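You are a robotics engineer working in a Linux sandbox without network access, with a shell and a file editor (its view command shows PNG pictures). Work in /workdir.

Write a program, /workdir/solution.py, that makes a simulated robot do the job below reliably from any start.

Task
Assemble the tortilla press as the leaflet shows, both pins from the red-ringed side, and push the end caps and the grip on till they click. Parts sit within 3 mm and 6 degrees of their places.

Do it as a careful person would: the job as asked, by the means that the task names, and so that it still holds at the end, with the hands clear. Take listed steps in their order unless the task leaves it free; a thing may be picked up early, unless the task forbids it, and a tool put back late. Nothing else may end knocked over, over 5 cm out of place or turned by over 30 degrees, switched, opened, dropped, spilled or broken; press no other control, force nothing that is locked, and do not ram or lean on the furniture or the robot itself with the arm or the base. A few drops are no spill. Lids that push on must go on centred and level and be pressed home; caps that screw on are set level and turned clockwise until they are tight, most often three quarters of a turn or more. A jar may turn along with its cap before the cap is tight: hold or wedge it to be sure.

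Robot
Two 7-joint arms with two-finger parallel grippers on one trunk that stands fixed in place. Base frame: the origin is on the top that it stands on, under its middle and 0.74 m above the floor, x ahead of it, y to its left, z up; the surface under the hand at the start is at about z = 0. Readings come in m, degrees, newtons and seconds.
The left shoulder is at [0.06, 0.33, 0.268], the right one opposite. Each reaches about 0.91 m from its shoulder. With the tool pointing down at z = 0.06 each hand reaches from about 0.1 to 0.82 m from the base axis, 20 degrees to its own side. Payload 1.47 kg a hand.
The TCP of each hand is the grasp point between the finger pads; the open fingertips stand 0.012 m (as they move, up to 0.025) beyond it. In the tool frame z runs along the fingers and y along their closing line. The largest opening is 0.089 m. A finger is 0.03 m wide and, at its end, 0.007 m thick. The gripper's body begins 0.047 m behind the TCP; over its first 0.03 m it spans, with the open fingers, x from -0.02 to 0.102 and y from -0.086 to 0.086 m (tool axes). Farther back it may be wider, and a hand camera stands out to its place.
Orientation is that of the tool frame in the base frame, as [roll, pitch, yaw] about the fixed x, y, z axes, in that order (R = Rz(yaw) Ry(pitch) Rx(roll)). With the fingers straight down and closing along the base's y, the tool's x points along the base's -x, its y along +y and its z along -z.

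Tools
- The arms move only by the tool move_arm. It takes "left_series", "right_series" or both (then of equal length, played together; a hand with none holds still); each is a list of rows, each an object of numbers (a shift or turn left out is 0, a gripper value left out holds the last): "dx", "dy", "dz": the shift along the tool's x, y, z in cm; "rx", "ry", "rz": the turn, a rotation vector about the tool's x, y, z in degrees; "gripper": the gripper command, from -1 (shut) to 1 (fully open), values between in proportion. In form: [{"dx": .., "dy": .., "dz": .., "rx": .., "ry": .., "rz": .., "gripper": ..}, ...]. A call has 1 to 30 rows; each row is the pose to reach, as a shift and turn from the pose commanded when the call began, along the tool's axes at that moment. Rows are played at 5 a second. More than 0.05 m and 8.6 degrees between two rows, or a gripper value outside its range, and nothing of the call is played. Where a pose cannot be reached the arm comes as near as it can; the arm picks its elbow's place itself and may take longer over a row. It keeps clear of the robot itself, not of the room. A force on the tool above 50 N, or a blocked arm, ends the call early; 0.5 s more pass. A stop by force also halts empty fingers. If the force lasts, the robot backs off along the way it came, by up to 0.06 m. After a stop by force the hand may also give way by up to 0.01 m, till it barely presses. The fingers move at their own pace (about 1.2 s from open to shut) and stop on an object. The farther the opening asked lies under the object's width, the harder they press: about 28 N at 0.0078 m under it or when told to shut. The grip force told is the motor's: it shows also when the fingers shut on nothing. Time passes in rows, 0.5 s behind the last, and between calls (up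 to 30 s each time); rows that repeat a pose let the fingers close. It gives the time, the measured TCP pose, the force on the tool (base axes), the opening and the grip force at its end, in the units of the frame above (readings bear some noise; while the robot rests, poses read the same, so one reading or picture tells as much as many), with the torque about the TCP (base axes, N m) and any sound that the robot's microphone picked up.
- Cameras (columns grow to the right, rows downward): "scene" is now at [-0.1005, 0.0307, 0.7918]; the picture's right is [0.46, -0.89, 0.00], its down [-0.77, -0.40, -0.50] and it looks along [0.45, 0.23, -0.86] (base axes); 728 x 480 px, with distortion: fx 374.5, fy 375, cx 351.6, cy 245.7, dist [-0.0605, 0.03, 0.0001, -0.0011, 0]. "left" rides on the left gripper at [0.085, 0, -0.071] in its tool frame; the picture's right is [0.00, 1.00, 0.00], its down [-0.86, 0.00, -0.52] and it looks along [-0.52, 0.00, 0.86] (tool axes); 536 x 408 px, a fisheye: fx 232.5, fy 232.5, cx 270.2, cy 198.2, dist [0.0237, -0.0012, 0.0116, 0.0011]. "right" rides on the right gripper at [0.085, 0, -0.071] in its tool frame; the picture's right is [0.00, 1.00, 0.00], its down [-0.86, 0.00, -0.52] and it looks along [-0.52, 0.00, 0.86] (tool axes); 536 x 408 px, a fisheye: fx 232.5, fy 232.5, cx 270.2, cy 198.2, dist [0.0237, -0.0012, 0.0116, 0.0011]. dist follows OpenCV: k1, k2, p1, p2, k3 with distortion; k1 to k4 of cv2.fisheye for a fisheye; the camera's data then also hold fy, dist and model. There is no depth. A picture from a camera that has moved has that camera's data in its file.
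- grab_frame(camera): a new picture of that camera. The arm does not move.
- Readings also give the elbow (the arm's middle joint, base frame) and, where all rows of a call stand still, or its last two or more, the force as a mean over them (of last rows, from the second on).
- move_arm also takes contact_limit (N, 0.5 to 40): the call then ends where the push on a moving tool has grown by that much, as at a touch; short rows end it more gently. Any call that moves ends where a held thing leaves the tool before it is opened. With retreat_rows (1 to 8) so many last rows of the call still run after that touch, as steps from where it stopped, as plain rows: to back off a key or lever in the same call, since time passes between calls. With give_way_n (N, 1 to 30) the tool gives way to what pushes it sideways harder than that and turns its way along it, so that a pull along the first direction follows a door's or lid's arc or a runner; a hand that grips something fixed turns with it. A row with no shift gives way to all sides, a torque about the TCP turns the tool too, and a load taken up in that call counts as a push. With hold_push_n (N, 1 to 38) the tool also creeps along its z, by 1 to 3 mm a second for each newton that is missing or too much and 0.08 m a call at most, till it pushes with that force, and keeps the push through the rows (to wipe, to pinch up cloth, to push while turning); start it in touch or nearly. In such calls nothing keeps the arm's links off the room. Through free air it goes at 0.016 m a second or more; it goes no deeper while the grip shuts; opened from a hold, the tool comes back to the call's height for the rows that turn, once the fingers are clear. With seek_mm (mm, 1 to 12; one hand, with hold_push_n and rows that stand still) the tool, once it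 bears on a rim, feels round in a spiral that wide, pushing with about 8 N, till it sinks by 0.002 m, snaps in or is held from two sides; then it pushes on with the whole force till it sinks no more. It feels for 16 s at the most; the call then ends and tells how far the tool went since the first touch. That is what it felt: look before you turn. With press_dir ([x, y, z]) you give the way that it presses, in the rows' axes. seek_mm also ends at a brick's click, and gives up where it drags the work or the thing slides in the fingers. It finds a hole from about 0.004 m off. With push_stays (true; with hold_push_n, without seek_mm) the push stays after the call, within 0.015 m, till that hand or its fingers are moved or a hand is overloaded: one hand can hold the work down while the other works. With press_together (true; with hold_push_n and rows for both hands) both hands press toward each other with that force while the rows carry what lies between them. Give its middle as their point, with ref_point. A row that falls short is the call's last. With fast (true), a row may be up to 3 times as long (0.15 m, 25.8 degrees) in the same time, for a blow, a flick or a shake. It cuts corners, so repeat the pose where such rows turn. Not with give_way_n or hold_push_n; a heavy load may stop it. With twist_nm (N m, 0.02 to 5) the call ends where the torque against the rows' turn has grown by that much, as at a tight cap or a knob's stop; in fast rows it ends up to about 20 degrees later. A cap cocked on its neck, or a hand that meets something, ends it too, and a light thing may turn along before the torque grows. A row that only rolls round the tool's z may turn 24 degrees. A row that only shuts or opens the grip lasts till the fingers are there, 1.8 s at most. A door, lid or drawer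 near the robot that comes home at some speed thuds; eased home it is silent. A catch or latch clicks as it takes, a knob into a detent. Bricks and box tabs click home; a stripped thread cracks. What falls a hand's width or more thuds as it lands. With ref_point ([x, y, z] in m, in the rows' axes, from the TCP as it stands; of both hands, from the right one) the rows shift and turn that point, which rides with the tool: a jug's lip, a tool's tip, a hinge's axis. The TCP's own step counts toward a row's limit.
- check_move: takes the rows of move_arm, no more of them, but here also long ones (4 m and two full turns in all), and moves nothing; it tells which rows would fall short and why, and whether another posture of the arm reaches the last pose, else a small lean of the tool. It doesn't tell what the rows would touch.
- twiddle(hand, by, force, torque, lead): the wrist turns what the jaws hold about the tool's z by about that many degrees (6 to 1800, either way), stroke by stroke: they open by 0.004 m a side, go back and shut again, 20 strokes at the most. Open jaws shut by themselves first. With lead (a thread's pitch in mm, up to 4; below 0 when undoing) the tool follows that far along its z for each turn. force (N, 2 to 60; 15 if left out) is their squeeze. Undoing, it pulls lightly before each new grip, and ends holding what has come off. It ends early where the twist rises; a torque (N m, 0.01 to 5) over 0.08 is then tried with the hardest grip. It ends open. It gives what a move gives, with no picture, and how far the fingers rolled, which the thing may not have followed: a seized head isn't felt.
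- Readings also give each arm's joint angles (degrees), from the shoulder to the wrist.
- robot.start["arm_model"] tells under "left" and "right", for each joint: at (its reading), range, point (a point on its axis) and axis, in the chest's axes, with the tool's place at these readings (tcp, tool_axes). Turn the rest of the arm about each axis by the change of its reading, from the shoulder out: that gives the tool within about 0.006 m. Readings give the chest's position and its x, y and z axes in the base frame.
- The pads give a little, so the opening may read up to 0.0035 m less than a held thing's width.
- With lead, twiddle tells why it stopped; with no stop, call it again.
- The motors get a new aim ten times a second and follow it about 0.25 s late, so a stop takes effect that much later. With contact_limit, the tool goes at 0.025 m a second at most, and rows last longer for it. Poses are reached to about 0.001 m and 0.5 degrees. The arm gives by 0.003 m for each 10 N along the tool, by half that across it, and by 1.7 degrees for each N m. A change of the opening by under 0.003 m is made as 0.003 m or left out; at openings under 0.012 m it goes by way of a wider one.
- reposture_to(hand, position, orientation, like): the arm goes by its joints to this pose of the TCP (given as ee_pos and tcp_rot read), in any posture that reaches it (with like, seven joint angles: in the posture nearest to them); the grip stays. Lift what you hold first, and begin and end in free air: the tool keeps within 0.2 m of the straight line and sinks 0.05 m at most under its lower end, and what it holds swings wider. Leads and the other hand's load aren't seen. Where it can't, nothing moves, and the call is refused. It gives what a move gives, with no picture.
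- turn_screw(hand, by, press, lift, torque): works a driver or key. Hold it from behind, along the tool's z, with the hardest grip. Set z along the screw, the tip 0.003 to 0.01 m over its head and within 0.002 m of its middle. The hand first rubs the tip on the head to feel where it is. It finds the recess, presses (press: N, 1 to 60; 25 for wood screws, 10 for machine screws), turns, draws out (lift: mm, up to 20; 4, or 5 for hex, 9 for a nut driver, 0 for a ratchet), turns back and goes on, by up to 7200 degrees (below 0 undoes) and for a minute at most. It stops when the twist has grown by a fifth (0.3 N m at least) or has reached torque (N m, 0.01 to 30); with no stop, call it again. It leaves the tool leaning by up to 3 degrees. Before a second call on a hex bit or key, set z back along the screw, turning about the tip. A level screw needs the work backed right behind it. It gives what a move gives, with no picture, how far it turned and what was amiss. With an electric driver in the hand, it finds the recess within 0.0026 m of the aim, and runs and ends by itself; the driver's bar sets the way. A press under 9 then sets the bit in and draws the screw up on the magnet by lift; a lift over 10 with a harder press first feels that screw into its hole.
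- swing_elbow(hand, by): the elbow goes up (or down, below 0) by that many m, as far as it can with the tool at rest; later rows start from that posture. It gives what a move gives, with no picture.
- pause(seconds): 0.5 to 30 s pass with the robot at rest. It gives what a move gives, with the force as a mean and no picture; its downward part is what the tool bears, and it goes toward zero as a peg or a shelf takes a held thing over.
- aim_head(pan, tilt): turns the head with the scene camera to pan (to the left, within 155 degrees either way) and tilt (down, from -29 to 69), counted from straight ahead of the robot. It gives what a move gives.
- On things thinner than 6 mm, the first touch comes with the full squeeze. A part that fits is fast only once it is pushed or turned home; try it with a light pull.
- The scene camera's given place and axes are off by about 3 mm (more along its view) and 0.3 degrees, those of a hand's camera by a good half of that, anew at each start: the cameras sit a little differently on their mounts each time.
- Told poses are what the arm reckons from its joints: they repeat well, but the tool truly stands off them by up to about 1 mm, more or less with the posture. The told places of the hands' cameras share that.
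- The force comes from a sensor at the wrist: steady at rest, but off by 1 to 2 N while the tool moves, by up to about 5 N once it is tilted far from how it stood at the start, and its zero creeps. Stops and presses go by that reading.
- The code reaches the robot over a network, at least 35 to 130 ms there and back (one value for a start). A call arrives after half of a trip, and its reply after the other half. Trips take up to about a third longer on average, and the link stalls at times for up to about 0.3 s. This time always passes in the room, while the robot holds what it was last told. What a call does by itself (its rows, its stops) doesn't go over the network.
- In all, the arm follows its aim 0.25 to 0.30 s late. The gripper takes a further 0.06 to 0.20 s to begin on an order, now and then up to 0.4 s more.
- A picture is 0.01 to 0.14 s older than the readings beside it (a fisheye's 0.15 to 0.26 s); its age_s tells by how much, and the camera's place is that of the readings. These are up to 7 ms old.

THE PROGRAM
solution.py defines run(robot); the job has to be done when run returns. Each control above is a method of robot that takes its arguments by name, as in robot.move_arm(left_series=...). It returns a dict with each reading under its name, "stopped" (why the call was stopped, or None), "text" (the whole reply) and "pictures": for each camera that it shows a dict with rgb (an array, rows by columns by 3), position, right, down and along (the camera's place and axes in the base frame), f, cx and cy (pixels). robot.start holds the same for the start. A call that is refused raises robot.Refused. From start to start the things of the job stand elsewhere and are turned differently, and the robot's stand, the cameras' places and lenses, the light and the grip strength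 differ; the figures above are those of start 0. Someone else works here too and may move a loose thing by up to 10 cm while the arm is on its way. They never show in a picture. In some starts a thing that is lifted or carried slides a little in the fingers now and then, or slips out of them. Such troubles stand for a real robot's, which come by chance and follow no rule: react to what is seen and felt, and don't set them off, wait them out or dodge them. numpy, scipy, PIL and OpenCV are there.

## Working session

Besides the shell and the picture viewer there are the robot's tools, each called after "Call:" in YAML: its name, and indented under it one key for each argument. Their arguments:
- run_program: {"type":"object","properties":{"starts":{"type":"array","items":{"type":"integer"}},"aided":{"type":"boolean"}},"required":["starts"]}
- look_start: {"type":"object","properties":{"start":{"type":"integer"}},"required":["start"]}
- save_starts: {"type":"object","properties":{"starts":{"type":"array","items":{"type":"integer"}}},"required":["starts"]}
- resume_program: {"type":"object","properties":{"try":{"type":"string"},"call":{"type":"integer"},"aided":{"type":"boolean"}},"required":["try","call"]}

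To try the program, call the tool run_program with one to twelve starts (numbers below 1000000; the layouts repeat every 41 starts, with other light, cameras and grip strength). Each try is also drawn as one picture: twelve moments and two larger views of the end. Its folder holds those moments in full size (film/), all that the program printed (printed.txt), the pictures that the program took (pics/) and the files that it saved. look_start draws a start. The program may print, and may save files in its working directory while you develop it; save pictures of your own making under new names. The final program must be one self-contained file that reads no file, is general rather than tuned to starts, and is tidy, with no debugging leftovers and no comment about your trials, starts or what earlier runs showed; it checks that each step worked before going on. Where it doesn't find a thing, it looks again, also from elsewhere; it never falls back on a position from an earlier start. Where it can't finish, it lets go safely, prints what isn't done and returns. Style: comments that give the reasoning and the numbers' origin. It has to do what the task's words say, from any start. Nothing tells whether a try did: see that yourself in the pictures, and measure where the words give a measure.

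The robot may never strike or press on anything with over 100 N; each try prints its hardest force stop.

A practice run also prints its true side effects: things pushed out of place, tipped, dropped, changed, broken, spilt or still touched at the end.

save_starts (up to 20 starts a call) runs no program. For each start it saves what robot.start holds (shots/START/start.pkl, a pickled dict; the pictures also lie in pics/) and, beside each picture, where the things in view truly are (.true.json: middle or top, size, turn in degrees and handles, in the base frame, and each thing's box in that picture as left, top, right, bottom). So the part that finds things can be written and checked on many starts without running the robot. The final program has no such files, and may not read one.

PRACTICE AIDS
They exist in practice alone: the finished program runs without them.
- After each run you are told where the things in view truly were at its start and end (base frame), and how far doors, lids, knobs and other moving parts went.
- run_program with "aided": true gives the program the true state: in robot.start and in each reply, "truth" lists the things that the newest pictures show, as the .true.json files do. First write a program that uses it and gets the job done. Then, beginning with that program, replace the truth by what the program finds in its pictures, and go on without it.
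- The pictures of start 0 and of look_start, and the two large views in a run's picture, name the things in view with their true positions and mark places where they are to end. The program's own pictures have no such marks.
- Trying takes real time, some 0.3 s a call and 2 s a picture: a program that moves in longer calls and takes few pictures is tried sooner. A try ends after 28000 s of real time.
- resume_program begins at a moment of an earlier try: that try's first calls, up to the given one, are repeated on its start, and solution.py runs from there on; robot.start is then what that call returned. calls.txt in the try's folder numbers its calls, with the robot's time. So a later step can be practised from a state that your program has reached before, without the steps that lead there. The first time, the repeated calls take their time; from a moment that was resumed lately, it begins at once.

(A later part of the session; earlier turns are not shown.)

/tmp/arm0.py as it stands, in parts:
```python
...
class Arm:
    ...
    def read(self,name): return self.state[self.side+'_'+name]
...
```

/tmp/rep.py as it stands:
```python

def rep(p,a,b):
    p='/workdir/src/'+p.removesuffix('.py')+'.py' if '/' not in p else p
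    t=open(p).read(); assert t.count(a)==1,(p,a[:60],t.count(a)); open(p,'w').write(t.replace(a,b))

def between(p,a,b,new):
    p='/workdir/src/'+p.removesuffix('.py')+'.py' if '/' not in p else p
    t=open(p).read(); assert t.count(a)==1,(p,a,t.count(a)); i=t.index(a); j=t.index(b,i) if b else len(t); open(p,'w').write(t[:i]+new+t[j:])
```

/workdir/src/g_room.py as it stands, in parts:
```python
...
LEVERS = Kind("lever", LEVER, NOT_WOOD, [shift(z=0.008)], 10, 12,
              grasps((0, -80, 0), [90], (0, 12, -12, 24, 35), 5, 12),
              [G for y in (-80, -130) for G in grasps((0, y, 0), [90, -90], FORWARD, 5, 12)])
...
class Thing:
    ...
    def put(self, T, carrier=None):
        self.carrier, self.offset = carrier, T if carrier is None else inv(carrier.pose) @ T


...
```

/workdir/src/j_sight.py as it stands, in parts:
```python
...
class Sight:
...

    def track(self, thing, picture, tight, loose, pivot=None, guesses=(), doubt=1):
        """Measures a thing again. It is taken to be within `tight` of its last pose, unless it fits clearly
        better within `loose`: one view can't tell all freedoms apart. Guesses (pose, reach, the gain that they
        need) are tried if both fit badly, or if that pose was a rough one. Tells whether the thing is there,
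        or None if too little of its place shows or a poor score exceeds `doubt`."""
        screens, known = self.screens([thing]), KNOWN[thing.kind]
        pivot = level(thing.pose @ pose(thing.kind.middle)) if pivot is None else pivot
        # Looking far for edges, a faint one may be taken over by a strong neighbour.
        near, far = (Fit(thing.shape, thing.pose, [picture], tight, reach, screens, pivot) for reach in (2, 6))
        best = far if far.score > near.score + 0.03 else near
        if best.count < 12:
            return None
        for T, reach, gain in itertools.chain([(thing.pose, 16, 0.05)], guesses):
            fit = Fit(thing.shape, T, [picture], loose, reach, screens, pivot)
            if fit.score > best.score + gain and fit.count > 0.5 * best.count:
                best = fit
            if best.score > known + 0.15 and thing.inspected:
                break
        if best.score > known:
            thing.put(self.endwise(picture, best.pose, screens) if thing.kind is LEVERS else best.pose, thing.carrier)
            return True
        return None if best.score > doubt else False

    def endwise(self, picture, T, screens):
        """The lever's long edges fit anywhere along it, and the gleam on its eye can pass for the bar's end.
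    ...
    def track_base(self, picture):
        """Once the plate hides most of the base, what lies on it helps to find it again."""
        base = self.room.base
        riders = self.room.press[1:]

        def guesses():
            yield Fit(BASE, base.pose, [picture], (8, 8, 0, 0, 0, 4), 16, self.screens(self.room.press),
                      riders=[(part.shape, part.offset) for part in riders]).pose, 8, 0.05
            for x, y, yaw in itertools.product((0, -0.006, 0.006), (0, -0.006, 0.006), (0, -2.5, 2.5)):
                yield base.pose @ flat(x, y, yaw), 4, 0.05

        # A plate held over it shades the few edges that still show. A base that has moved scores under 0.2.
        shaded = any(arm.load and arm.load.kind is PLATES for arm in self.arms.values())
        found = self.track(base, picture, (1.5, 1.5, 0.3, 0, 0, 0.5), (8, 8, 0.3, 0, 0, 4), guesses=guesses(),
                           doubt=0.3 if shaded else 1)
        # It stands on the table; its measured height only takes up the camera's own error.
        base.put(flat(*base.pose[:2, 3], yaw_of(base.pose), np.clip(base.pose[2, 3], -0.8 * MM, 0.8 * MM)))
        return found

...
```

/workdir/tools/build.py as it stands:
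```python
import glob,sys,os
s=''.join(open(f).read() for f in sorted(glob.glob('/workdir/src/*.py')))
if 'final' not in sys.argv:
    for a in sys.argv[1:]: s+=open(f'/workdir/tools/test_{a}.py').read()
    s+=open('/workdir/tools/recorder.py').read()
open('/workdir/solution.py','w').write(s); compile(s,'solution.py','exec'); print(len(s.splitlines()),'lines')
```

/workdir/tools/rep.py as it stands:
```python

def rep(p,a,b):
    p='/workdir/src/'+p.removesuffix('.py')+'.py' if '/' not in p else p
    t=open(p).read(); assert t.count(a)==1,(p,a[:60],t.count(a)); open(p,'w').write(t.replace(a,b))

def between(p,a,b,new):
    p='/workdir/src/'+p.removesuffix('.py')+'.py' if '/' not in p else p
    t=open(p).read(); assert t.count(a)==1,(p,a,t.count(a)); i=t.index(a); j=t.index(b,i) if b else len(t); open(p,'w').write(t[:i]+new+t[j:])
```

```bash
cd /workdir && cat > /tmp/e2.py <<'EOF'
exec(open('/workdir/tools/rep.py').read())
rep('j_sight','guesses=(), doubt=1):','guesses=(), doubt=None):')
rep('j_sight','or None if too little of its place shows or a poor score exceeds `doubt`."""','or None if too little of its place shows or the score lies in the range of `doubt`."""')
rep('j_sight','''        if best.score > known:
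            thing.put(self.endwise(picture, best.pose, screens) if thing.kind is LEVERS else best.pose, thing.carrier)
            return True
        return None if best.score > doubt else False
''','''        if doubt and doubt[0] < best.score < doubt[1]:
            return None
        if best.score > known:
            thing.put(self.endwise(picture, best.pose, screens) if thing.kind is LEVERS else best.pose, thing.carrier)
        return bool(best.score > known)
''')
rep('j_sight','''        # A plate held over it shades the few edges that still show. A base that has moved scores under 0.2.
''','''        # A plate held over it shades the few edges that still show, and the shadow's border may pass for one.
        # A base that has moved scores under 0.2.
''')
rep('j_sight','doubt=0.3 if shaded else 1)','doubt=(0.3, 0.7) if shaded else None)')
EOF
python3 /tmp/e2.py && python3 tools/build.py && cat src/e_search.py | head -120
```

```text
2225 lines


# ----------------------------------------------------------------------------
# Searching: the pictures are laid onto the table and compared with each thing's footprint
# ----------------------------------------------------------------------------

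NOT_WOOD, RED, BLACK = range(3)


class Plan:
    """What the pictures show of a level plane, seen from above. `frame` is its middle."""

    def __init__(self, pictures, frame, half, cell=3 * MM, screens=()):
        self.frame, self.cell = frame, cell
        x, y = np.meshgrid(*(np.arange(-int(h / cell), int(h / cell) + 1) * cell for h in half))
        self.points = apply(frame, np.stack([x, y, 0 * x], -1))
        total, weights = np.zeros(x.shape + (3,), np.float32), np.zeros(x.shape, np.float32)
        bodies = [apply(T, solid.corners) for shape, T in screens for solid in shape.solids]
        for picture in pictures:
            pixels = picture.project(self.points)
            # The picture that has the most pixels for a spot decides it almost alone.
            weight = picture.density(self.points, UP) ** 3 * picture.shows(pixels, picture.covered(bodies))
            total += weight[..., None] * picture.sample(picture.colours, pixels)
            weights += weight
        self.seen, self.density = weights > 0, np.cbrt(weights)
        self.colours = total / np.maximum(weights, 1e-30)[..., None]

    def footprint(self, shape, T, size, tone=None):
        """The cells that a shape at T covers, in a square round the plan's origin."""
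        mask = np.zeros((2 * size + 1,) * 2, np.uint8)
        for solid in shape.solids:
            if tone in (None, solid.tone):
                corners = apply(T, solid.corners)[:, :2] / self.cell + size
                cv2.fillConvexPoly(mask, cv2.convexHull(np.round(16 * corners).astype(np.int32)), 1, shift=4)
        return mask

    def matches(self, shape, middle, channel, allowed, count, step):
        """The likeliest places of a shape's middle: where its colour fills its footprint and not the fringe
        around it. Gives (score, x, y, yaws), with the better yaws first."""
        size = int(np.linalg.norm(shape.corners - middle, axis=1).max() / self.cell) + 6
        yaws, scores = np.arange(0, 360, step), []
        for yaw in yaws:
            inside = self.footprint(shape, turn("z", yaw) @ pose(-middle), size, "red" if channel == RED else None)
            fringe = cv2.dilate(inside, np.ones((9, 9), np.uint8)) - cv2.dilate(inside, np.ones((3, 3), np.uint8))
            kernel = (inside / inside.sum() - fringe / fringe.sum()).astype(np.float32)
            scores.append(cv2.filter2D(self.colours[..., channel], -1, kernel, borderType=cv2.BORDER_CONSTANT))
        scores = np.array(scores)
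        best, found = np.where(allowed, scores.max(0), -1), []
        for _ in range(count):
            row, column = np.unravel_index(best.argmax(), best.shape)
            by_yaw = scores[:, row, column]
            peaks = np.flatnonzero((by_yaw >= np.roll(by_yaw, 1)) & (by_yaw >= np.roll(by_yaw, -1)))
            found.append((float(best[row, column]), *self.points[row, column, :2],
                          yaws[peaks[np.argsort(-by_yaw[peaks])]] + yaw_of(self.frame)))
            apart = max(0.02, 0.5 * (shape.high - shape.low)[:2].min())
            best[np.linalg.norm(self.points - self.points[row, column], axis=-1) < apart] = -1
        return found


def best_run(values):
    """The stretch of values with the largest sum."""
    sums = np.r_[0, np.cumsum(values)]
    end = np.argmax(sums - np.minimum.accumulate(sums))
    return slice(np.argmin(sums[:end + 1]), end)


class Table:
    """The top: the rectangle that holds the most wood and the least of anything else."""

    def __init__(self, pictures):
        plan = Plan(pictures, shift(0.3, 0, 0), (1.2, 1.2), 6 * MM)
        # Things on the table hide much of it, so what isn't wood counts for less.
        votes = np.where(plan.seen, np.where(plan.colours[..., NOT_WOOD] < 0.3, 1.0, -0.25), -0.01)
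        middle, most = len(votes) // 2, -np.inf
        for angle in range(90):
            turned = cv2.warpAffine(votes, cv2.getRotationMatrix2D((middle, middle), angle, 1), votes.shape,
                                    borderValue=-1)
            rows = slice(middle - 40, middle + 40)
            for _ in range(3):
                columns = best_run(turned[rows].sum(0))
                rows = best_run(turned[:, columns].sum(1))
            if turned[rows, columns].sum() > most:
                most = turned[rows, columns].sum()
                ends = (np.array([[columns.start, rows.start], [columns.stop, rows.stop]]) - middle - 0.5) * plan.cell
                self.frame = plan.frame @ turn("z", angle) @ shift(*ends.mean(0))
                self.half = (ends[1] - ends[0]) / 2

    def inside(self, points):
        """How far the points are from the nearest edge (below 0 beyond it)."""
        return np.min(self.half - np.abs(apply(inv(self.frame), points)[..., :2]), -1)

    def face(self, leaflet):
        """Turns the frame's y to the wall, which is behind the leaflet."""
        quarters = round(wrap(yaw_of(leaflet) - yaw_of(self.frame)) / 90)
        self.frame, self.half = self.frame @ turn("z", 90 * quarters), np.roll(self.half, quarters)

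    def from_wall(self, points):
        return self.half[1] - apply(inv(self.frame), points)[..., 1]


def find_leaflet(pictures, table):
    """Its lower edge is the only long straight border of the wood inside the table."""
    plan = Plan(pictures, table.frame, table.half, 5 * MM)
    strip, fits = Shape([box((-210, 210), (-25, 25), (0, 1), "white")], (), 500), []
    for score, x, y, yaws in plan.matches(strip, 0 * UP, NOT_WOOD, table.inside(plan.points) > 0.09, 4, 3):
        for yaw in (yaws[0], yaws[0] + 180):
            T = flat(x, y, yaw) @ shift(0, 0.069, 0)
            if T[:2, 1] @ (x, y) > 0:
                fits.append(Fit(LEAFLET, T, pictures, (20, 20, 0, 0, 0, 5), 16))
                fits[-1].score *= score
    return max(fits, key=lambda fit: fit.score)
```

Call:
run_program:
  starts: [52,53,54,55,56,57,58,59,60,61,62,63]
  aided: true

```text
start 52: the program ran to its end; ended at 774 s after 383 calls; force stops 0; side effects: none; picture: runs/025_start52/film.png
truly, at the start (base frame, m): tortilla press base middle [0.285, 0.25, 0.036], turned -90.0 degrees; press liner middle [0.303, 0.054, 0.011], turned 174.0 degrees; pressing plate middle [0.323, 0.455, 0.013], turned 89.0 degrees; press lever middle [0.222, 0.586, 0.008], turned -84.0 degrees; press pin middle [0.388, -0.133, 0.02], turned -3.0 degrees; press pin middle [0.447, -0.136, 0.02], turned 177.0 degrees; lever grip middle [0.197, 0.661, 0.011], turned -95.0 degrees; end cap middle [0.21, -0.09, 0.01], turned -64.0 degrees; end cap middle [0.114, -0.063, 0.01], turned -69.0 degrees; leaflet middle [0.556, 0.321, 0.133], turned -94.0 degrees; pin rest middle [0.418, -0.128, 0.011], turned -93.0 degrees
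truly, at the end (base frame, m): tortilla press base middle [0.284, 0.132, 0.036], turned -77.0 degrees; press liner middle [0.288, 0.117, 0.035], turned -76.0 degrees; pressing plate middle [0.261, 0.127, 0.041], turned -77.0 degrees; press lever middle [0.222, 0.586, 0.008], turned -84.0 degrees; press pin middle [0.388, -0.133, 0.02], turned -3.0 degrees; press pin middle [0.447, -0.136, 0.02], turned 177.0 degrees; lever grip middle [0.197, 0.661, 0.011], turned -95.0 degrees; end cap middle [0.21, -0.09, 0.01], turned -64.0 degrees; end cap middle [0.114, -0.063, 0.01], turned -69.0 degrees; leaflet middle [0.556, 0.321, 0.133], turned -94.0 degrees
truly, parts that move: stove front left knob turns from 180 (shut) to 0 (open) degrees: 180 at the start, 180 to 180 on the way, 180 at the end
Not done: pin the plate, cap the plate's pin, clic
fingers met something on their way down to plate x1; plate slipped out of fingers x1; plate is nowhere to be seen x7
END calls=383 t=774.3 cpu=110

start 53: the program ran to its end; ended at 483 s after 251 calls; force stops 0; side effects: none; picture: runs/025_start53/film.png
truly, at the start (base frame, m): tortilla press base middle [0.31, -0.214, 0.036], turned -91.0 degrees; press liner middle [0.326, -0.413, 0.011], turned -178.0 degrees; pressing plate middle [0.208, 0.007, 0.013], turned 180.0 degrees; press lever middle [0.448, 0.115, 0.008], turned -104.0 degrees; press pin middle [0.329, -0.596, 0.02], turned -25.0 degrees; press pin middle [0.383, -0.62, 0.02], turned 156.0 degrees; lever grip middle [0.215, 0.174, 0.011], turned -87.0 degrees; end cap middle [0.131, -0.414, 0.01], turned -81.0 degrees; end cap middle [0.245, -0.538, 0.01], turned -75.0 degrees; stove front left knob middle [0.136, -0.935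, 0.117], turned to 180.0 degrees (shut 180.0, open 0.0); leaflet middle [0.561, -0.291, 0.133], turned -93.0 degrees; pin rest middle [0.359, -0.602, 0.011], turned -114.0 degrees
truly, at the end (base frame, m): tortilla press base middle [0.319, -0.177, 0.036], turned -105.0 degrees; press liner middle [0.314, -0.194, 0.035], turned -104.0 degrees; pressing plate middle [0.299, -0.173, 0.041], turned -105.0 degrees; press lever middle [0.32, -0.177, 0.062], turned -105.0 degrees; press pin middle [0.43, -0.208, 0.061], turned -15.0 degrees; press pin middle [0.207, -0.149, 0.038], turned 165.0 degrees; lever grip middle [0.224, -0.151, 0.062], turned -105.0 degrees; end cap middle [0.216, -0.116, 0.038], turned -13.0 degrees; end cap middle [0.438, -0.176, 0.061], turned 165.0 degrees; leaflet middle [0.561, -0.291, 0.133], turned -93.0 degrees; pin rest middle [0.358, -0.601, 0.011], turned -115.0 degrees
truly, parts that move: stove front left knob turns from 180 (shut) to 0 (open) degrees: 180 at the start, 180 to 180 on the way, 180 at the end

END calls=251 t=482.6 cpu=51

start 54: the program ran to its end; ended at 521 s after 241 calls; force stops 0; side effects: none; picture: runs/025_start54/film.png
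truly, at the start (base frame, m): tortilla press base middle [0.265, 0.237, 0.036], turned -88.0 degrees; press liner middle [0.289, 0.04, 0.011], turned -180.0 degrees; pressing plate middle [0.269, 0.479, 0.013], turned -92.0 degrees; press lever middle [0.16, 0.608, 0.008], turned -93.0 degrees; press pin middle [0.35, -0.151, 0.02], turned 18.0 degrees; press pin middle [0.406, -0.133, 0.02], turned -162.0 degrees; lever grip middle [0.355, 0.61, 0.011], turned -98.0 degrees; end cap middle [0.196, -0.089, 0.01], turned -69.0 degrees; end cap middle [0.088, -0.088, 0.01], turned -123.0 degrees; leaflet middle [0.549, 0.261, 0.133], turned -93.0 degrees; pin rest middle [0.376, -0.136, 0.011], turned -72.0 degrees
truly, at the end (base frame, m): tortilla press base middle [0.271, 0.16, 0.036], turned -59.0 degrees; press liner middle [0.278, 0.146, 0.035], turned -59.0 degrees; pressing plate middle [0.253, 0.149, 0.041], turned -59.0 degrees; press lever middle [0.271, 0.159, 0.062], turned -59.0 degrees; press pin middle [0.173, 0.099, 0.039], turned 30.0 degrees; press pin middle [0.37, 0.218, 0.062], turned -147.0 degrees; lever grip middle [0.187, 0.108, 0.062], turned -59.0 degrees; end cap middle [0.352, 0.246, 0.062], turned -145.0 degrees; end cap middle [0.155, 0.128, 0.039], turned 29.0 degrees; leaflet middle [0.549, 0.261, 0.133], turned -93.0 degrees; pin rest middle [0.377, -0.135, 0.011], turned -73.0 degrees
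truly, parts that move: stove front left knob turns from 180 (shut) to 0 (open) degrees: 180 at the start, 180 to 180 on the way, 180 at the end

END calls=241 t=521.1 cpu=88

start 55: the program ran to its end; ended at 423 s after 232 calls; force stops 0; side effects: none; picture: runs/025_start55/film.png
truly, at the start (base frame, m): tortilla press base middle [0.315, -0.271, 0.036], turned -90.0 degrees; press liner middle [0.386, -0.465, 0.011], turned 178.0 degrees; pressing plate middle [0.211, -0.06, 0.013], turned -76.0 degrees; press lever middle [0.385, 0.106, 0.008], turned -97.0 degrees; press pin middle [0.437, -0.648, 0.02], turned 11.0 degrees; press pin middle [0.494, -0.636, 0.02], turned -169.0 degrees; lever grip middle [0.491, 0.168, 0.011], turned -105.0 degrees; end cap middle [0.189, -0.508, 0.01], turned -62.0 degrees; end cap middle [0.329, -0.595, 0.01], turned -125.0 degrees; stove front left knob middle [0.186, -0.985, 0.117], turned to 180.0 degrees (shut 180.0, open 0.0); leaflet middle [0.641, -0.259, 0.133], turned -100.0 degrees; pin rest middle [0.464, -0.636, 0.011], turned -79.0 degrees
truly, at the end (base frame, m): tortilla press base middle [0.355, -0.125, 0.036], turned -84.0 degrees; press liner middle [0.356, -0.142, 0.035], turned -84.0 degrees; pressing plate middle [0.335, -0.127, 0.041], turned -84.0 degrees; press lever middle [0.357, -0.125, 0.062], turned -84.0 degrees; press pin middle [0.241, -0.137, 0.038], turned 6.0 degrees; press pin middle [0.47, -0.114, 0.062], turned -173.0 degrees; lever grip middle [0.259, -0.134, 0.062], turned -84.0 degrees; end cap middle [0.467, -0.081, 0.062], turned -169.0 degrees; end cap middle [0.237, -0.104, 0.038], turned 6.0 degrees; leaflet middle [0.641, -0.259,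 0.133], turned -100.0 degrees
truly, parts that move: stove front left knob turns from 180 (shut) to 0 (open) degrees: 180 at the start, 180 to 180 on the way, 180 at the end

END calls=232 t=423.0 cpu=47

start 56: the program ran to its end; ended at 355 s after 195 calls; force stops 0; side effects: none; picture: runs/025_start56/film.png
truly, at the start (base frame, m): tortilla press base middle [0.391, -0.154, 0.036], turned -82.0 degrees; press liner middle [0.389, -0.36, 0.011], turned -180.0 degrees; pressing plate middle [0.439, 0.071, 0.013], turned 0.0 degrees; press lever middle [0.407, 0.217, 0.008], turned -94.0 degrees; press pin middle [0.5, -0.523, 0.02], turned -5.0 degrees; press pin middle [0.559, -0.528, 0.02], turned 175.0 degrees; lever grip middle [0.357, 0.298, 0.011], turned -65.0 degrees; end cap middle [0.259, -0.376, 0.01], turned -96.0 degrees; end cap middle [0.217, -0.52, 0.01], turned -95.0 degrees; pin rest middle [0.53, -0.519, 0.011], turned -95.0 degrees; leaflet middle [0.661, -0.228, 0.133], turned -86.0 degrees
truly, at the end (base frame, m): tortilla press base middle [0.394, -0.153, 0.036], turned -82.0 degrees; press liner middle [0.396, -0.169, 0.035], turned -83.0 degrees; pressing plate middle [0.374, -0.157, 0.041], turned -83.0 degrees; press lever middle [0.396, -0.153, 0.062], turned -82.0 degrees; press pin middle [0.509, -0.139, 0.062], turned 6.0 degrees; press pin middle [0.281, -0.17, 0.038], turned -172.0 degrees; lever grip middle [0.298, -0.167, 0.062], turned -82.0 degrees; end cap middle [0.276, -0.137, 0.038], turned -172.0 degrees; end cap middle [0.504, -0.106, 0.062], turned -167.0 degrees; leaflet middle [0.661, -0.228, 0.133], turned -86.0 degrees

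END calls=195 t=354.9 cpu=40

start 57: the program ran to its end; ended at 518 s after 262 calls; force stops 0; side effects: none; picture: runs/025_start57/film.png
truly, at the start (base frame, m): tortilla press base middle [0.385, 0.039, 0.036], turned 88.0 degrees; press liner middle [0.433, -0.161, 0.011], turned -180.0 degrees; pressing plate middle [0.368, 0.243, 0.013], turned -87.0 degrees; press lever middle [0.345, 0.405, 0.008], turned -92.0 degrees; press pin middle [0.437, -0.339, 0.02], turned -24.0 degrees; press pin middle [0.491, -0.363, 0.02], turned 156.0 degrees; lever grip middle [0.491, 0.496, 0.011], turned -66.0 degrees; end cap middle [0.205, -0.235, 0.01], turned -71.0 degrees; end cap middle [0.254, -0.232, 0.01], turned -105.0 degrees; leaflet middle [0.662, -0.048, 0.133], turned -94.0 degrees; pin rest middle [0.467, -0.345, 0.011], turned -114.0 degrees
truly, at the end (base frame, m): tortilla press base middle [0.383, 0.039, 0.036], turned 88.0 degrees; press liner middle [0.384, 0.054, 0.035], turned 88.0 degrees; pressing plate middle [0.403, 0.038, 0.041], turned 88.0 degrees; press lever middle [0.381, 0.039, 0.062], turned 88.0 degrees; press pin middle [0.498, 0.037, 0.038], turned 178.0 degrees; press pin middle [0.268, 0.044, 0.062], turned -1.0 degrees; lever grip middle [0.48, 0.036, 0.062], turned 88.0 degrees; end cap middle [0.267, 0.011, 0.062], turned 1.0 degrees; end cap middle [0.497, 0.003, 0.038], turned -4.0 degrees; leaflet middle [0.662, -0.048, 0.133], turned -94.0 degrees; pin rest middle [0.466, -0.345, 0.011], turned -115.0 degrees
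truly, parts that move: stove front left knob turns from 180 (shut) to 0 (open) degrees: 180 at the start, 180 to 180 on the way, 180 at the end

END calls=262 t=517.7 cpu=46

start 58: the program ran to its end; ended at 421 s after 220 calls; force stops 0; side effects: none; picture: runs/025_start58/film.png
truly, at the start (base frame, m): tortilla press base middle [0.354, -0.136, 0.036], turned -43.0 degrees; press liner middle [0.479, -0.301, 0.011], turned -124.0 degrees; pressing plate middle [0.207, 0.014, 0.013], turned 138.0 degrees; press lever middle [0.153, 0.142, 0.008], turned -40.0 degrees; press pin middle [0.683, -0.379, 0.02], turned 27.0 degrees; press pin middle [0.735, -0.352, 0.02], turned -153.0 degrees; lever grip middle [0.039, 0.141, 0.011], turned -31.0 degrees; end cap middle [0.529, -0.456, 0.01], turned -27.0 degrees; end cap middle [0.599, -0.494, 0.01], turned -41.0 degrees; leaflet middle [0.602, 0.034, 0.133], turned -48.0 degrees
truly, at the end (base frame, m): tortilla press base middle [0.356, -0.134, 0.036], turned -43.0 degrees; press liner middle [0.368, -0.145, 0.035], turned -44.0 degrees; pressing plate middle [0.343, -0.149, 0.041], turned -43.0 degrees; press lever middle [0.357, -0.133, 0.062], turned -43.0 degrees; press pin middle [0.436, -0.051, 0.061], turned 47.0 degrees; press pin middle [0.279, -0.219, 0.038], turned -133.0 degrees; lever grip middle [0.29, -0.205, 0.062], turned -43.0 degrees; end cap middle [0.412, -0.028, 0.061], turned -134.0 degrees; end cap middle [0.254, -0.196, 0.038], turned -133.0 degrees; leaflet middle [0.602, 0.034, 0.133], turned -48.0 degrees; pin rest middle [0.706, -0.359, 0.011], turned -63.0 degrees

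END calls=220 t=420.8 cpu=46

start 59: the program ran to its end; ended at 487 s after 246 calls; force stops 0; side effects: none; picture: runs/025_start59/film.png
truly, at the start (base frame, m): tortilla press base middle [0.305, 0.262, 0.036], turned -103.0 degrees; press liner middle [0.293, 0.036, 0.011], turned 180.0 degrees; pressing plate middle [0.356, 0.485, 0.013], turned 88.0 degrees; press lever middle [0.333, 0.609, 0.008], turned -89.0 degrees; press pin middle [0.391, -0.106, 0.02], turned 11.0 degrees; press pin middle [0.449, -0.095, 0.02], turned -169.0 degrees; lever grip middle [0.293, 0.679, 0.011], turned -98.0 degrees; end cap middle [0.096, -0.079, 0.01], turned -98.0 degrees; end cap middle [0.214, -0.141, 0.01], turned -87.0 degrees; pin rest middle [0.419, -0.095, 0.011], turned -79.0 degrees; leaflet middle [0.584, 0.25, 0.133], turned -90.0 degrees
truly, at the end (base frame, m): tortilla press base middle [0.307, 0.149, 0.036], turned -79.0 degrees; press liner middle [0.31, 0.134, 0.035], turned -78.0 degrees; pressing plate middle [0.287, 0.146, 0.041], turned -79.0 degrees; press lever middle [0.308, 0.149, 0.062], turned -79.0 degrees; press pin middle [0.195, 0.125, 0.039], turned 11.0 degrees; press pin middle [0.42, 0.17, 0.061], turned -169.0 degrees; lever grip middle [0.211, 0.13, 0.062], turned -79.0 degrees; end cap middle [0.413, 0.204, 0.061], turned -169.0 degrees; end cap middle [0.188, 0.158, 0.039], turned 12.0 degrees; leaflet middle [0.584, 0.25, 0.133], turned -90.0 degrees; pin rest middle [0.419, -0.094, 0.011], turned -80.0 degrees
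truly, parts that move: stove front left knob turns from 180 (shut) to 0 (open) degrees: 180 at the start, 180 to 180 on the way, 180 at the end

END calls=246 t=486.6 cpu=53

start 60: the program ran to its end; ended at 465 s after 230 calls; force stops 0; side effects: none; picture: runs/025_start60/film.png
truly, at the start (base frame, m): tortilla press base middle [0.311, 0.24, 0.036], turned -85.0 degrees; press liner middle [0.289, 0.04, 0.011], turned -180.0 degrees; pressing plate middle [0.272, 0.46, 0.013], turned 77.0 degrees; press lever middle [0.372, 0.598, 0.008], turned -95.0 degrees; press pin middle [0.429, -0.106, 0.02], turned -31.0 degrees; press pin middle [0.48, -0.137, 0.02], turned 149.0 degrees; lever grip middle [0.394, 0.673, 0.011], turned -112.0 degrees; end cap middle [0.151, -0.099, 0.01], turned -69.0 degrees; end cap middle [0.135, -0.017, 0.01], turned -109.0 degrees; leaflet middle [0.573, 0.287, 0.133], turned -89.0 degrees; pin rest middle [0.458, -0.116, 0.011], turned -121.0 degrees
truly, at the end (base frame, m): tortilla press base middle [0.315, 0.205, 0.036], turned -57.0 degrees; press liner middle [0.323, 0.192, 0.035], turned -57.0 degrees; pressing plate middle [0.298, 0.195, 0.041], turned -57.0 degrees; press lever middle [0.316, 0.206, 0.062], turned -58.0 degrees; press pin middle [0.219, 0.142, 0.038], turned 33.0 degrees; press pin middle [0.413, 0.266, 0.062], turned -144.0 degrees; lever grip middle [0.232, 0.153, 0.062], turned -58.0 degrees; end cap middle [0.201, 0.171, 0.038], turned -147.0 degrees; end cap middle [0.394, 0.294, 0.062], turned 23.0 degrees; leaflet middle [0.573, 0.287, 0.133], turned -89.0 degrees; pin rest middle [0.458, -0.116, 0.011], turned -121.0 degrees
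truly, parts that move: stove front left knob turns from 180 (shut) to 0 (open) degrees: 180 at the start, 180 to 180 on the way, 180 at the end

END calls=230 t=465.1 cpu=57

start 61: the program ran to its end; ended at 455 s after 238 calls; force stops 0; side effects: none; picture: runs/025_start61/film.png
truly, at the start (base frame, m): tortilla press base middle [0.252, -0.21, 0.036], turned -95.0 degrees; press liner middle [0.255, -0.415, 0.011], turned 176.0 degrees; pressing plate middle [0.218, 0.011, 0.013], turned -2.0 degrees; press lever middle [0.253, 0.154, 0.008], turned -96.0 degrees; press pin middle [0.378, -0.571, 0.02], turned 6.0 degrees; press pin middle [0.436, -0.564, 0.02], turned -173.0 degrees; lever grip middle [0.306, 0.213, 0.011], turned -91.0 degrees; end cap middle [0.228, -0.566, 0.01], turned -55.0 degrees; end cap middle [0.288, -0.595, 0.01], turned -122.0 degrees; leaflet middle [0.496, -0.116, 0.133], turned -90.0 degrees; stove front left knob middle [0.036, -0.935, 0.117], turned to 180.0 degrees (shut 180.0, open 0.0)
truly, at the end (base frame, m): tortilla press base middle [0.253, -0.176, 0.036], turned -121.0 degrees; press liner middle [0.243, -0.191, 0.035], turned -122.0 degrees; pressing plate middle [0.236, -0.165, 0.041], turned -121.0 degrees; press lever middle [0.254, -0.177, 0.062], turned -121.0 degrees; press pin middle [0.153, -0.118, 0.039], turned -31.0 degrees; press pin middle [0.35, -0.237, 0.061], turned 149.0 degrees; lever grip middle [0.169, -0.126, 0.062], turned -121.0 degrees; end cap middle [0.368, -0.208, 0.061], turned 149.0 degrees; end cap middle [0.171, -0.089, 0.039], turned -31.0 degrees; leaflet middle [0.496, -0.116, 0.133], turned -90.0 degrees
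truly, parts that move: stove front left knob turns from 180 (shut) to 0 (open) degrees: 180 at the start, 180 to 180 on the way, 180 at the end

END calls=238 t=455.0 cpu=50

start 62: the program ran to its end; ended at 458 s after 242 calls; force stops 0; side effects: pressed on window with the arm or base; picture: runs/025_start62/film.png
truly, at the start (base frame, m): tortilla press base middle [0.373, -0.151, 0.036], turned -43.0 degrees; press liner middle [0.529, -0.263, 0.011], turned -135.0 degrees; pressing plate middle [0.249, 0.041, 0.013], turned 47.0 degrees; press lever middle [0.169, 0.19, 0.008], turned -50.0 degrees; press pin middle [0.682, -0.343, 0.02], turned 42.0 degrees; press pin middle [0.725, -0.303, 0.02], turned -137.0 degrees; lever grip middle [0.032, 0.156, 0.011], turned -15.0 degrees; end cap middle [0.384, -0.387, 0.01], turned -76.0 degrees; end cap middle [0.528, -0.485, 0.01], turned -32.0 degrees; leaflet middle [0.64, -0.007, 0.133], turned -49.0 degrees; pin rest middle [0.699, -0.318, 0.011], turned -47.0 degrees
truly, at the end (base frame, m): tortilla press base middle [0.374, -0.15, 0.036], turned -43.0 degrees; press liner middle [0.385, -0.161, 0.035], turned -43.0 degrees; pressing plate middle [0.36, -0.164, 0.041], turned -43.0 degrees; press lever middle [0.374, -0.148, 0.062], turned -44.0 degrees; press pin middle [0.296, -0.234, 0.039], turned 47.0 degrees; press pin middle [0.454, -0.067, 0.061], turned -133.0 degrees; lever grip middle [0.306, -0.22, 0.062], turned -44.0 degrees; end cap middle [0.429, -0.044, 0.061], turned -135.0 degrees; end cap middle [0.271, -0.211, 0.039], turned -133.0 degrees; leaflet middle [0.64, -0.007, 0.133], turned -49.0 degrees; pin rest middle [0.699, -0.318, 0.011], turned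 -47.0 degrees
truly, parts that move: stove front left knob turns from 180 (shut) to 0 (open) degrees: 180 at the start, 180 to 180 on the way, 180 at the end
liner slipped out of fingers x1; left hand met something on its way x1
END calls=242 t=457.9 cpu=46

start 63: the program ran to its end; ended at 389 s after 210 calls; force stops 0; side effects: none; picture: runs/025_start63/film.png
truly, at the start (base frame, m): tortilla press base middle [0.44, -0.161, 0.036], turned -90.0 degrees; press liner middle [0.426, -0.364, 0.011], turned -177.0 degrees; pressing plate middle [0.431, 0.05, 0.013], turned -99.0 degrees; press lever middle [0.317, 0.195, 0.008], turned -90.0 degrees; press pin middle [0.408, -0.541, 0.02], turned 22.0 degrees; press pin middle [0.463, -0.519, 0.02], turned -158.0 degrees; lever grip middle [0.318, 0.274, 0.011], turned -77.0 degrees; end cap middle [0.295, -0.383, 0.01], turned -113.0 degrees; end cap middle [0.278, -0.453, 0.01], turned -114.0 degrees; stove front left knob middle [0.186, -0.885, 0.117], turned to 180.0 degrees (shut 180.0, open 0.0); leaflet middle [0.684, -0.15, 0.133], turned -90.0 degrees; pin rest middle [0.433, -0.524, 0.011], turned -68.0 degrees
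truly, at the end (base frame, m): tortilla press base middle [0.444, -0.161, 0.036], turned -89.0 degrees; press liner middle [0.445, -0.177, 0.035], turned -89.0 degrees; pressing plate middle [0.424, -0.161, 0.041], turned -90.0 degrees; press lever middle [0.446, -0.161, 0.062], turned -89.0 degrees; press pin middle [0.329, -0.164, 0.038], turned 1.0 degrees; press pin middle [0.559, -0.161, 0.061], turned -179.0 degrees; lever grip middle [0.347, -0.162, 0.062], turned -89.0 degrees; end cap middle [0.559, -0.127, 0.061], turned -179.0 degrees; end cap middle [0.329, -0.13, 0.038], turned 1.0 degrees; leaflet middle [0.684, -0.15, 0.133], turned -90.0 degrees; pin rest middle [0.432, -0.524, 0.011], turned -68.0 degrees
truly, parts that move: stove front left knob turns from 180 (shut) to 0 (open) degrees: 180 at the start, 180 to 180 on the way, 180 at the end
lever slipped out of fingers x1
END calls=210 t=389.1 cpu=44
```

```bash
cd /workdir && python3 tools/score.py 25; sed -n 1,200p runs/025_start52/trace.txt | cut -c1-150 | awk 'NR>14' | head -120
```

```text
025_52 UNFINISHED   <<<
025_53 liner(1.2 -0.4 0|1) plate(1.3 -0.4 0|0) lever(-0.3 -1.0 0|0) grip(-0.5 -1.5 0|0) pin 0 pin 1 cap 0 cap 1 
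025_54 liner(-0.9 -1.2 0|0) plate(0.2 -1.1 0|0) lever(0.9 -2.5 0|0) grip(1.3 -1.8 0|0) pin 1 pin 0 cap 1 cap 0 
025_55 liner(0.5 -0.8 0|0) plate(-0.1 -0.1 0|0) lever(0.2 -0.0 0|0) grip(-1.1 0.6 0|0) pin -1 pin 0 cap 0 cap -1 
025_56 liner(-0.4 -0.2 0|-1) plate(1.2 -0.4 0|-1) lever(0.3 -0.0 0|0) grip(0.5 -0.0 0|0) pin 1 pin 0 cap 0 cap 1 
025_57 liner(-1.5 -0.5 0|0) plate(-0.3 -0.0 0|0) lever(-0.1 -0.0 0|0) grip(0.4 -0.0 0|0) pin 1 pin -0 cap 0 cap 1 
025_58 liner(-0.2 0.1 0|-1) plate(0.7 0.2 0|0) lever(0.0 -0.6 0|0) grip(0.2 0.1 0|0) pin 1 pin 1 cap 1 cap 0 
025_59 liner(-1.2 0.1 0|1) plate(-0.9 -0.2 0|0) lever(0.2 -1.0 0|0) grip(0.3 -0.9 0|0) pin 1 pin -0 cap -1 cap 1 
025_60 liner(-1.2 -0.4 0|0) plate(-0.9 0.3 0|0) lever(-0.3 -0.6 0|-1) grip(-1.6 -0.9 0|-1) pin -0 pin 1 cap -1 cap 1 
025_61 liner(1.5 -0.8 0|-1) plate(-0.7 -0.2 0|0) lever(0.3 -0.6 0|0) grip(0.4 -0.8 0|0) pin 1 pin 1 cap 1 cap 0 
025_62 liner(-1.0 -0.5 0|0) plate(-0.7 0.2 0|0) lever(-1.4 -0.5 0|-1) grip(-2.0 -0.6 0|-1) pin -1 pin 1 cap 0 cap -1 
025_63 liner(-0.5 0.7 0|0) plate(-0.3 0.0 0|-1) lever(0.0 -0.0 0|0) grip(-0.7 -0.0 0|0) pin -0 pin 1 cap 1 cap -1 
   #30 t=69.8 l lim=5 F=[0.0, 0.0, -0.7] w=0.026 
   #31 track liner held True 0.95/0.95/0.95 n=144 d=(0.1 0.0 0.1 | -0.0 0.1 0.0)
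   #31 track base True 0.92/0.90/0.89 n=160 d=(-0.1 -0.7 0.2 | 0.0 0.0 -0.0)
   #32 t=71.2 l lim=5 F=[0.1, 0.2, -0.7] w=0.026 
   #33 t=73.3 l lim=4 F=[0.0, 0.0, 0.9] w=0.026 TOUCH
   lowered to -0.1
   #36 track base True 0.90/0.90/0.90 n=365 d=(0.0 0.4 0.7 | 0.0 0.0 -0.0)
   #36 track liner True 0.97/0.97/0.97 n=183 d=(-0.7 -1.0 0.1 | 0.0 0.0 0.1)
   seated liner True (-0.7 -1.0 0.1 | 0.0 0.0 0.1)
#36 t=75.9 pick plate left lean 0 at (301.6 454.9 0.0 | 0.0 0.0 88.4)
   #38 track plate True 0.93/0.93/0.93 n=330 d=(0.3 -0.5 0.0 | 0.0 0.0 -0.2)
   #39 t=82.2 l lim=6 F=[-0.6, -0.7, 2.1] w=0.0299 TOUCH
Mishap: the fingers met something on their way down to the plate
#39 t=82.2 recover 
#40 t=83.8 review 
#40 t=83.8 inspect plate
   #42 search plate(251.3 465.3 0.0 | 0.0 0.0 89.4)
   #44 search plate(250.9 465.1 0.0 | 0.0 0.0 89.2)
#44 t=87.8 inspect lever
   #46 search lever(332.9 597.8 8.0 | 0.0 0.0 -84.1)
#46 t=90.5 recover 
#46 t=90.5 inspect base
   #48 search base(283.8 250.7 0.0 | 0.0 0.0 -89.9)
   #48 track base True 0.85/0.85/0.85/0.90/0.39 n=360 d=(-0.0 -0.1 0.2 | 0.0 0.0 0.0)
#48 t=95.8 pick plate left lean 0 at (250.9 465.1 0.0 | 0.0 0.0 89.2)
   #50 track plate True 0.95/0.96/0.96 n=329 d=(0.4 -0.4 0.0 | 0.0 0.0 -0.0)
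   #51 t=105.1 l lim=6 F=[0.2, -0.2, 0.8] w=0.0304 
#54 t=108.7 present left
   #56 track plate held True 0.94/0.94/0.94 n=296 d=(-0.3 0.6 -0.9 | 0.4 0.0 -0.0)
   #56 track base True 0.83/0.83/0.83 n=69 d=(0.3 1.0 0.0 | 0.0 0.0 -0.0)
   #57 t=118.2 l lim=5 F=[0.0, 0.0, -4.1] w=0.0161 
   #58 track plate held True 0.91/0.91/0.91 n=296 d=(-0.0 0.1 -0.0 | -0.0 -0.0 0.0)
   #58 track base True 0.71/0.71/0.71 n=94 d=(0.2 0.1 0.0 | 0.0 0.0 -0.1)
   #59 t=119.8 l lim=5 F=[0.0, -0.1, -4.4] w=0.0161 
   #60 t=122.6 l lim=7 F=[-0.1, -0.2, -2.7] w=0.0161 TOUCH
   lowered to -0.0
   #63 track base True 0.85/0.85/0.85 n=225 d=(-0.4 -0.3 -0.0 | 0.0 0.0 -0.1)
   #63 track plate True 0.91/0.91/0.91 n=335 d=(-0.2 0.5 -0.5 | 0.0 0.0 0.1)
   seated plate True (-0.2 0.5 -0.5 | 0.0 0.0 0.1)
#63 t=125.2 make_reachable 
#63 t=125.2 inspect grip
   #65 search grip(233.8 658.5 11.0 | 0.0 0.0 -5.3)
   hole 0.72480285
#67 t=131.3 inspect pin
   #69 search pin(386.5 -154.1 19.5 | 0.0 0.0 -91.1)
#69 t=134.1 inspect pin
   #71 search pin(445.9 -156.8 19.5 | 0.0 0.0 -94.7)
#71 t=136.8 inspect cap
   #73 search cap(213.8 -97.5 9.7 | -0.0 3.0 -64.3)
   hole -0.007190466
   hole -0.055798054
   hole -0.046287894
#81 t=155.6 inspect cap
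   #83 search cap(117.3 -70.7 9.7 | 0.0 3.0 -68.8)
   hole 0.75956345
   #87 track base True 0.85/0.86/0.86 n=226 d=(0.3 0.5 -0.0 | 0.0 0.0 -0.2)
   #88 t=172.3 r lim=6 F=[0.1, -0.1, 0.0] w=0.062 
   #97 track base True 0.75/0.75/0.75/0.60/0.30 n=271 d=(-2.0 -1.7 0.1 | 0.0 0.0 -0.7)
   #97 track plate True 0.78/0.82/0.82 n=322 d=(-1.6 -5.1 0.0 | 0.0 0.0 0.2)
   seated plate False (-1.8 -4.6 -0.5 | 0.0 0.0 0.3)
#97 t=197.7 recover 
#98 t=201.2 pick plate left lean 0 at (279.3 133.1 27.6 | 0.0 0.0 -76.2)
   #102 track plate True 0.80/0.81/0.81 n=343 d=(0.5 -1.1 0.0 | 0.0 0.0 -0.3)
   #103 t=216.2 l lim=6 F=[-0.5, 0.1, 1.2] w=0.0299 TOUCH
   #106 t=220.6 l lim=8 F=[0.0, -0.2, -4.7] w=0.0161 
   #107 t=221.6 l lim=None F=[-0.3, 0.1, 0.2] w=0.0 LEFT
Mishap: the plate slipped out of the fingers
#107 t=221.6 recover 
   seated plate False (279.1 132.2 -28.0 | 0.0 0.0 -76.5)
#108 t=223.0 recover 
#108 t=223.0 inspect plate
   #110 search plate MISSING
#110 t=224.7 find plate
   #112 search plate MISSING
   swing {'hand': 'left', 'by': 0.05542726130126696} [-33.8, -18.5, -32.3, 137.6, -11.3, 58.6, -59.1]
   #129 search plate MISSING
   #145 search plate MISSING
Mishap: the plate is nowhere to be seen
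#145 t=292.4 recover 
   seated plate False (279.1 132.2 -28.0 | 0.0 0.0 -76.5)
#145 t=292.4 recover 
#145 t=292.4 inspect plate
   #147 search plate MISSING
#147 t=296.2 find plate
   #149 search plate MISSING
   #166 search plate MISSING
   swing {'hand': 'right', 'by': 0.047240501243968114} [113.4, -54.3, 11.7, 161.9, 10.1, 72.1, -62.9]
   swing {'hand': 'right', 'by': 0.08223581581566936} [37.7, -60.0, -9.9, 164.4, -8.8, 75.2, -115.2]
   #186 search plate MISSING
Mishap: the plate is nowhere to be seen
#186 t=375.1 recover 
   seated plate False (279.1 132.2 -28.0 | 0.0 0.0 -76.5)
#186 t=375.1 recover 
#186 t=375.1 inspect plate
   #188 search plate MISSING
#188 t=379.6 find plate
   #190 search plate MISSING
   #206 search plate MISSING
   #222 search plate MISSING
Mishap: the plate is nowhere to be seen
#222 t=448.0 recover 
   seated plate False (279.1 132.2 -28.0 | 0.0 0.0 -76.5)
#222 t=448.0 recover 
#222 t=448.0 inspect plate
   #224 search plate MISSING
#224 t=454.5 find plate
   #226 search plate MISSING
   swing {'hand': 'left', 'by': 0.23714272489098576} [115.8, -50.1, 12.9, 160.1, 10.6, 69.8, -29.7]
   #246 search plate MISSING
   #263 search plate MISSING
Mishap: the plate is nowhere to be seen
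#263 t=536.7 recover 
#263 t=536.7 review 
   seated plate False (279.1 132.2 -28.0 | 0.0 0.0 -76.5)
#263 t=536.7 recover 
#263 t=536.7 inspect plate
   #265 search plate MISSING
#265 t=542.5 find plate
   #267 search plate MISSING
   swing {'hand': 'left', 'by': 0.05032726130126697} [-37.0, -18.0, -29.6, 137.7, -10.1, 58.3, 59.7]
```

```bash
cd /workdir && grep -n -B8 -A12 "met something on its way" runs/025_start62/trace.txt | cut -c1-220
```

```text
27-   #46 track base True 0.92/0.92/0.92 n=372 d=(0.1 0.7 0.8 | 0.0 0.0 0.1)
28-   #46 track liner True 0.96/0.96/0.96 n=185 d=(-0.5 -0.8 0.2 | 0.0 0.0 -0.1)
29-   seated liner True (-0.5 -0.8 0.2 | 0.0 0.0 -0.1)
30-#46 t=96.7 pick plate left lean 0 at (237.1 53.8 0.0 | 0.0 0.0 47.1)
31-   #47 t=103.0 l lim=None F=[-0.2, 0.0, 0.1] w=0.0888 stopped=stopped in row 18 (left hand): the arm was blocked (upper arm on something outside); the commanded pose is now the measured one
32-   #48 t=105.7 l lim=None F=[-0.2, 0.0, 0.1] w=0.0888 stopped=stopped in row 5 (left hand): the arm was blocked (upper arm on something outside); the commanded pose is now the measured one
33-   #49 t=106.8 l lim=None F=[0.0, 0.1, 0.0] w=0.0888 stopped=stopped in row 3 (left hand): the arm was blocked (upper arm on something outside); the commanded pose is now the measured one
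34-   #50 t=107.8 l lim=None F=[-0.3, 0.1, 0.1] w=0.0456 stopped=stopped in row 2 (left hand): the arm was blocked (upper arm on something outside); the commanded pose is now the measured one
35:Mishap: the left hand met something on its way
36-#50 t=107.8 recover 
37-#51 t=108.9 review 
38-#51 t=108.9 pick plate left lean 0 at (237.1 53.8 0.0 | 0.0 0.0 47.1)
39-   #52 t=110.8 l lim=None F=[0.0, 0.2, 0.1] w=0.03 stopped=stopped in row 2 (left hand): the arm was blocked (upper arm on something outside); the commanded pose is now the measured one
40-   #53 t=112.7 l lim=None F=[0.1, 0.1, 0.0] w=0.03 stopped=stopped in row 3 (left hand): the arm was blocked (upper arm on something outside); the commanded pose is now the measured one
41-   #54 t=114.8 l lim=None F=[0.3, 0.0, -0.1] w=0.03 stopped=stopped in row 4 (left hand): the arm was blocked (upper arm on something outside); the commanded pose is now the measured one
42-   swing {'hand': 'left', 'by': 0.249799850593109} [-69.6, 15.6, 131.0, 139.6, -15.0, 51.7, 39.5]
43-   swing {'hand': 'left', 'by': 0.2} [-101.2, 10.8, 161.6, 139.9, -4.4, 50.3, 31.1]
44-   #58 unwind left [-21.4, 91.5, 128.3, 145.8, -57.7, 110.3, 27.5] [58.0, -10.3, 1.9, 140.1, 0.5, 50.0, 27.2]
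45-   #60 track plate True 0.91/0.91/0.91 n=347 d=(-1.7 0.7 0.0 | 0.0 0.0 0.1)
46-   #61 t=129.3 l lim=6 F=[-1.2, 0.9, 2.8] w=0.03 
47-#64 t=132.8 present left
```

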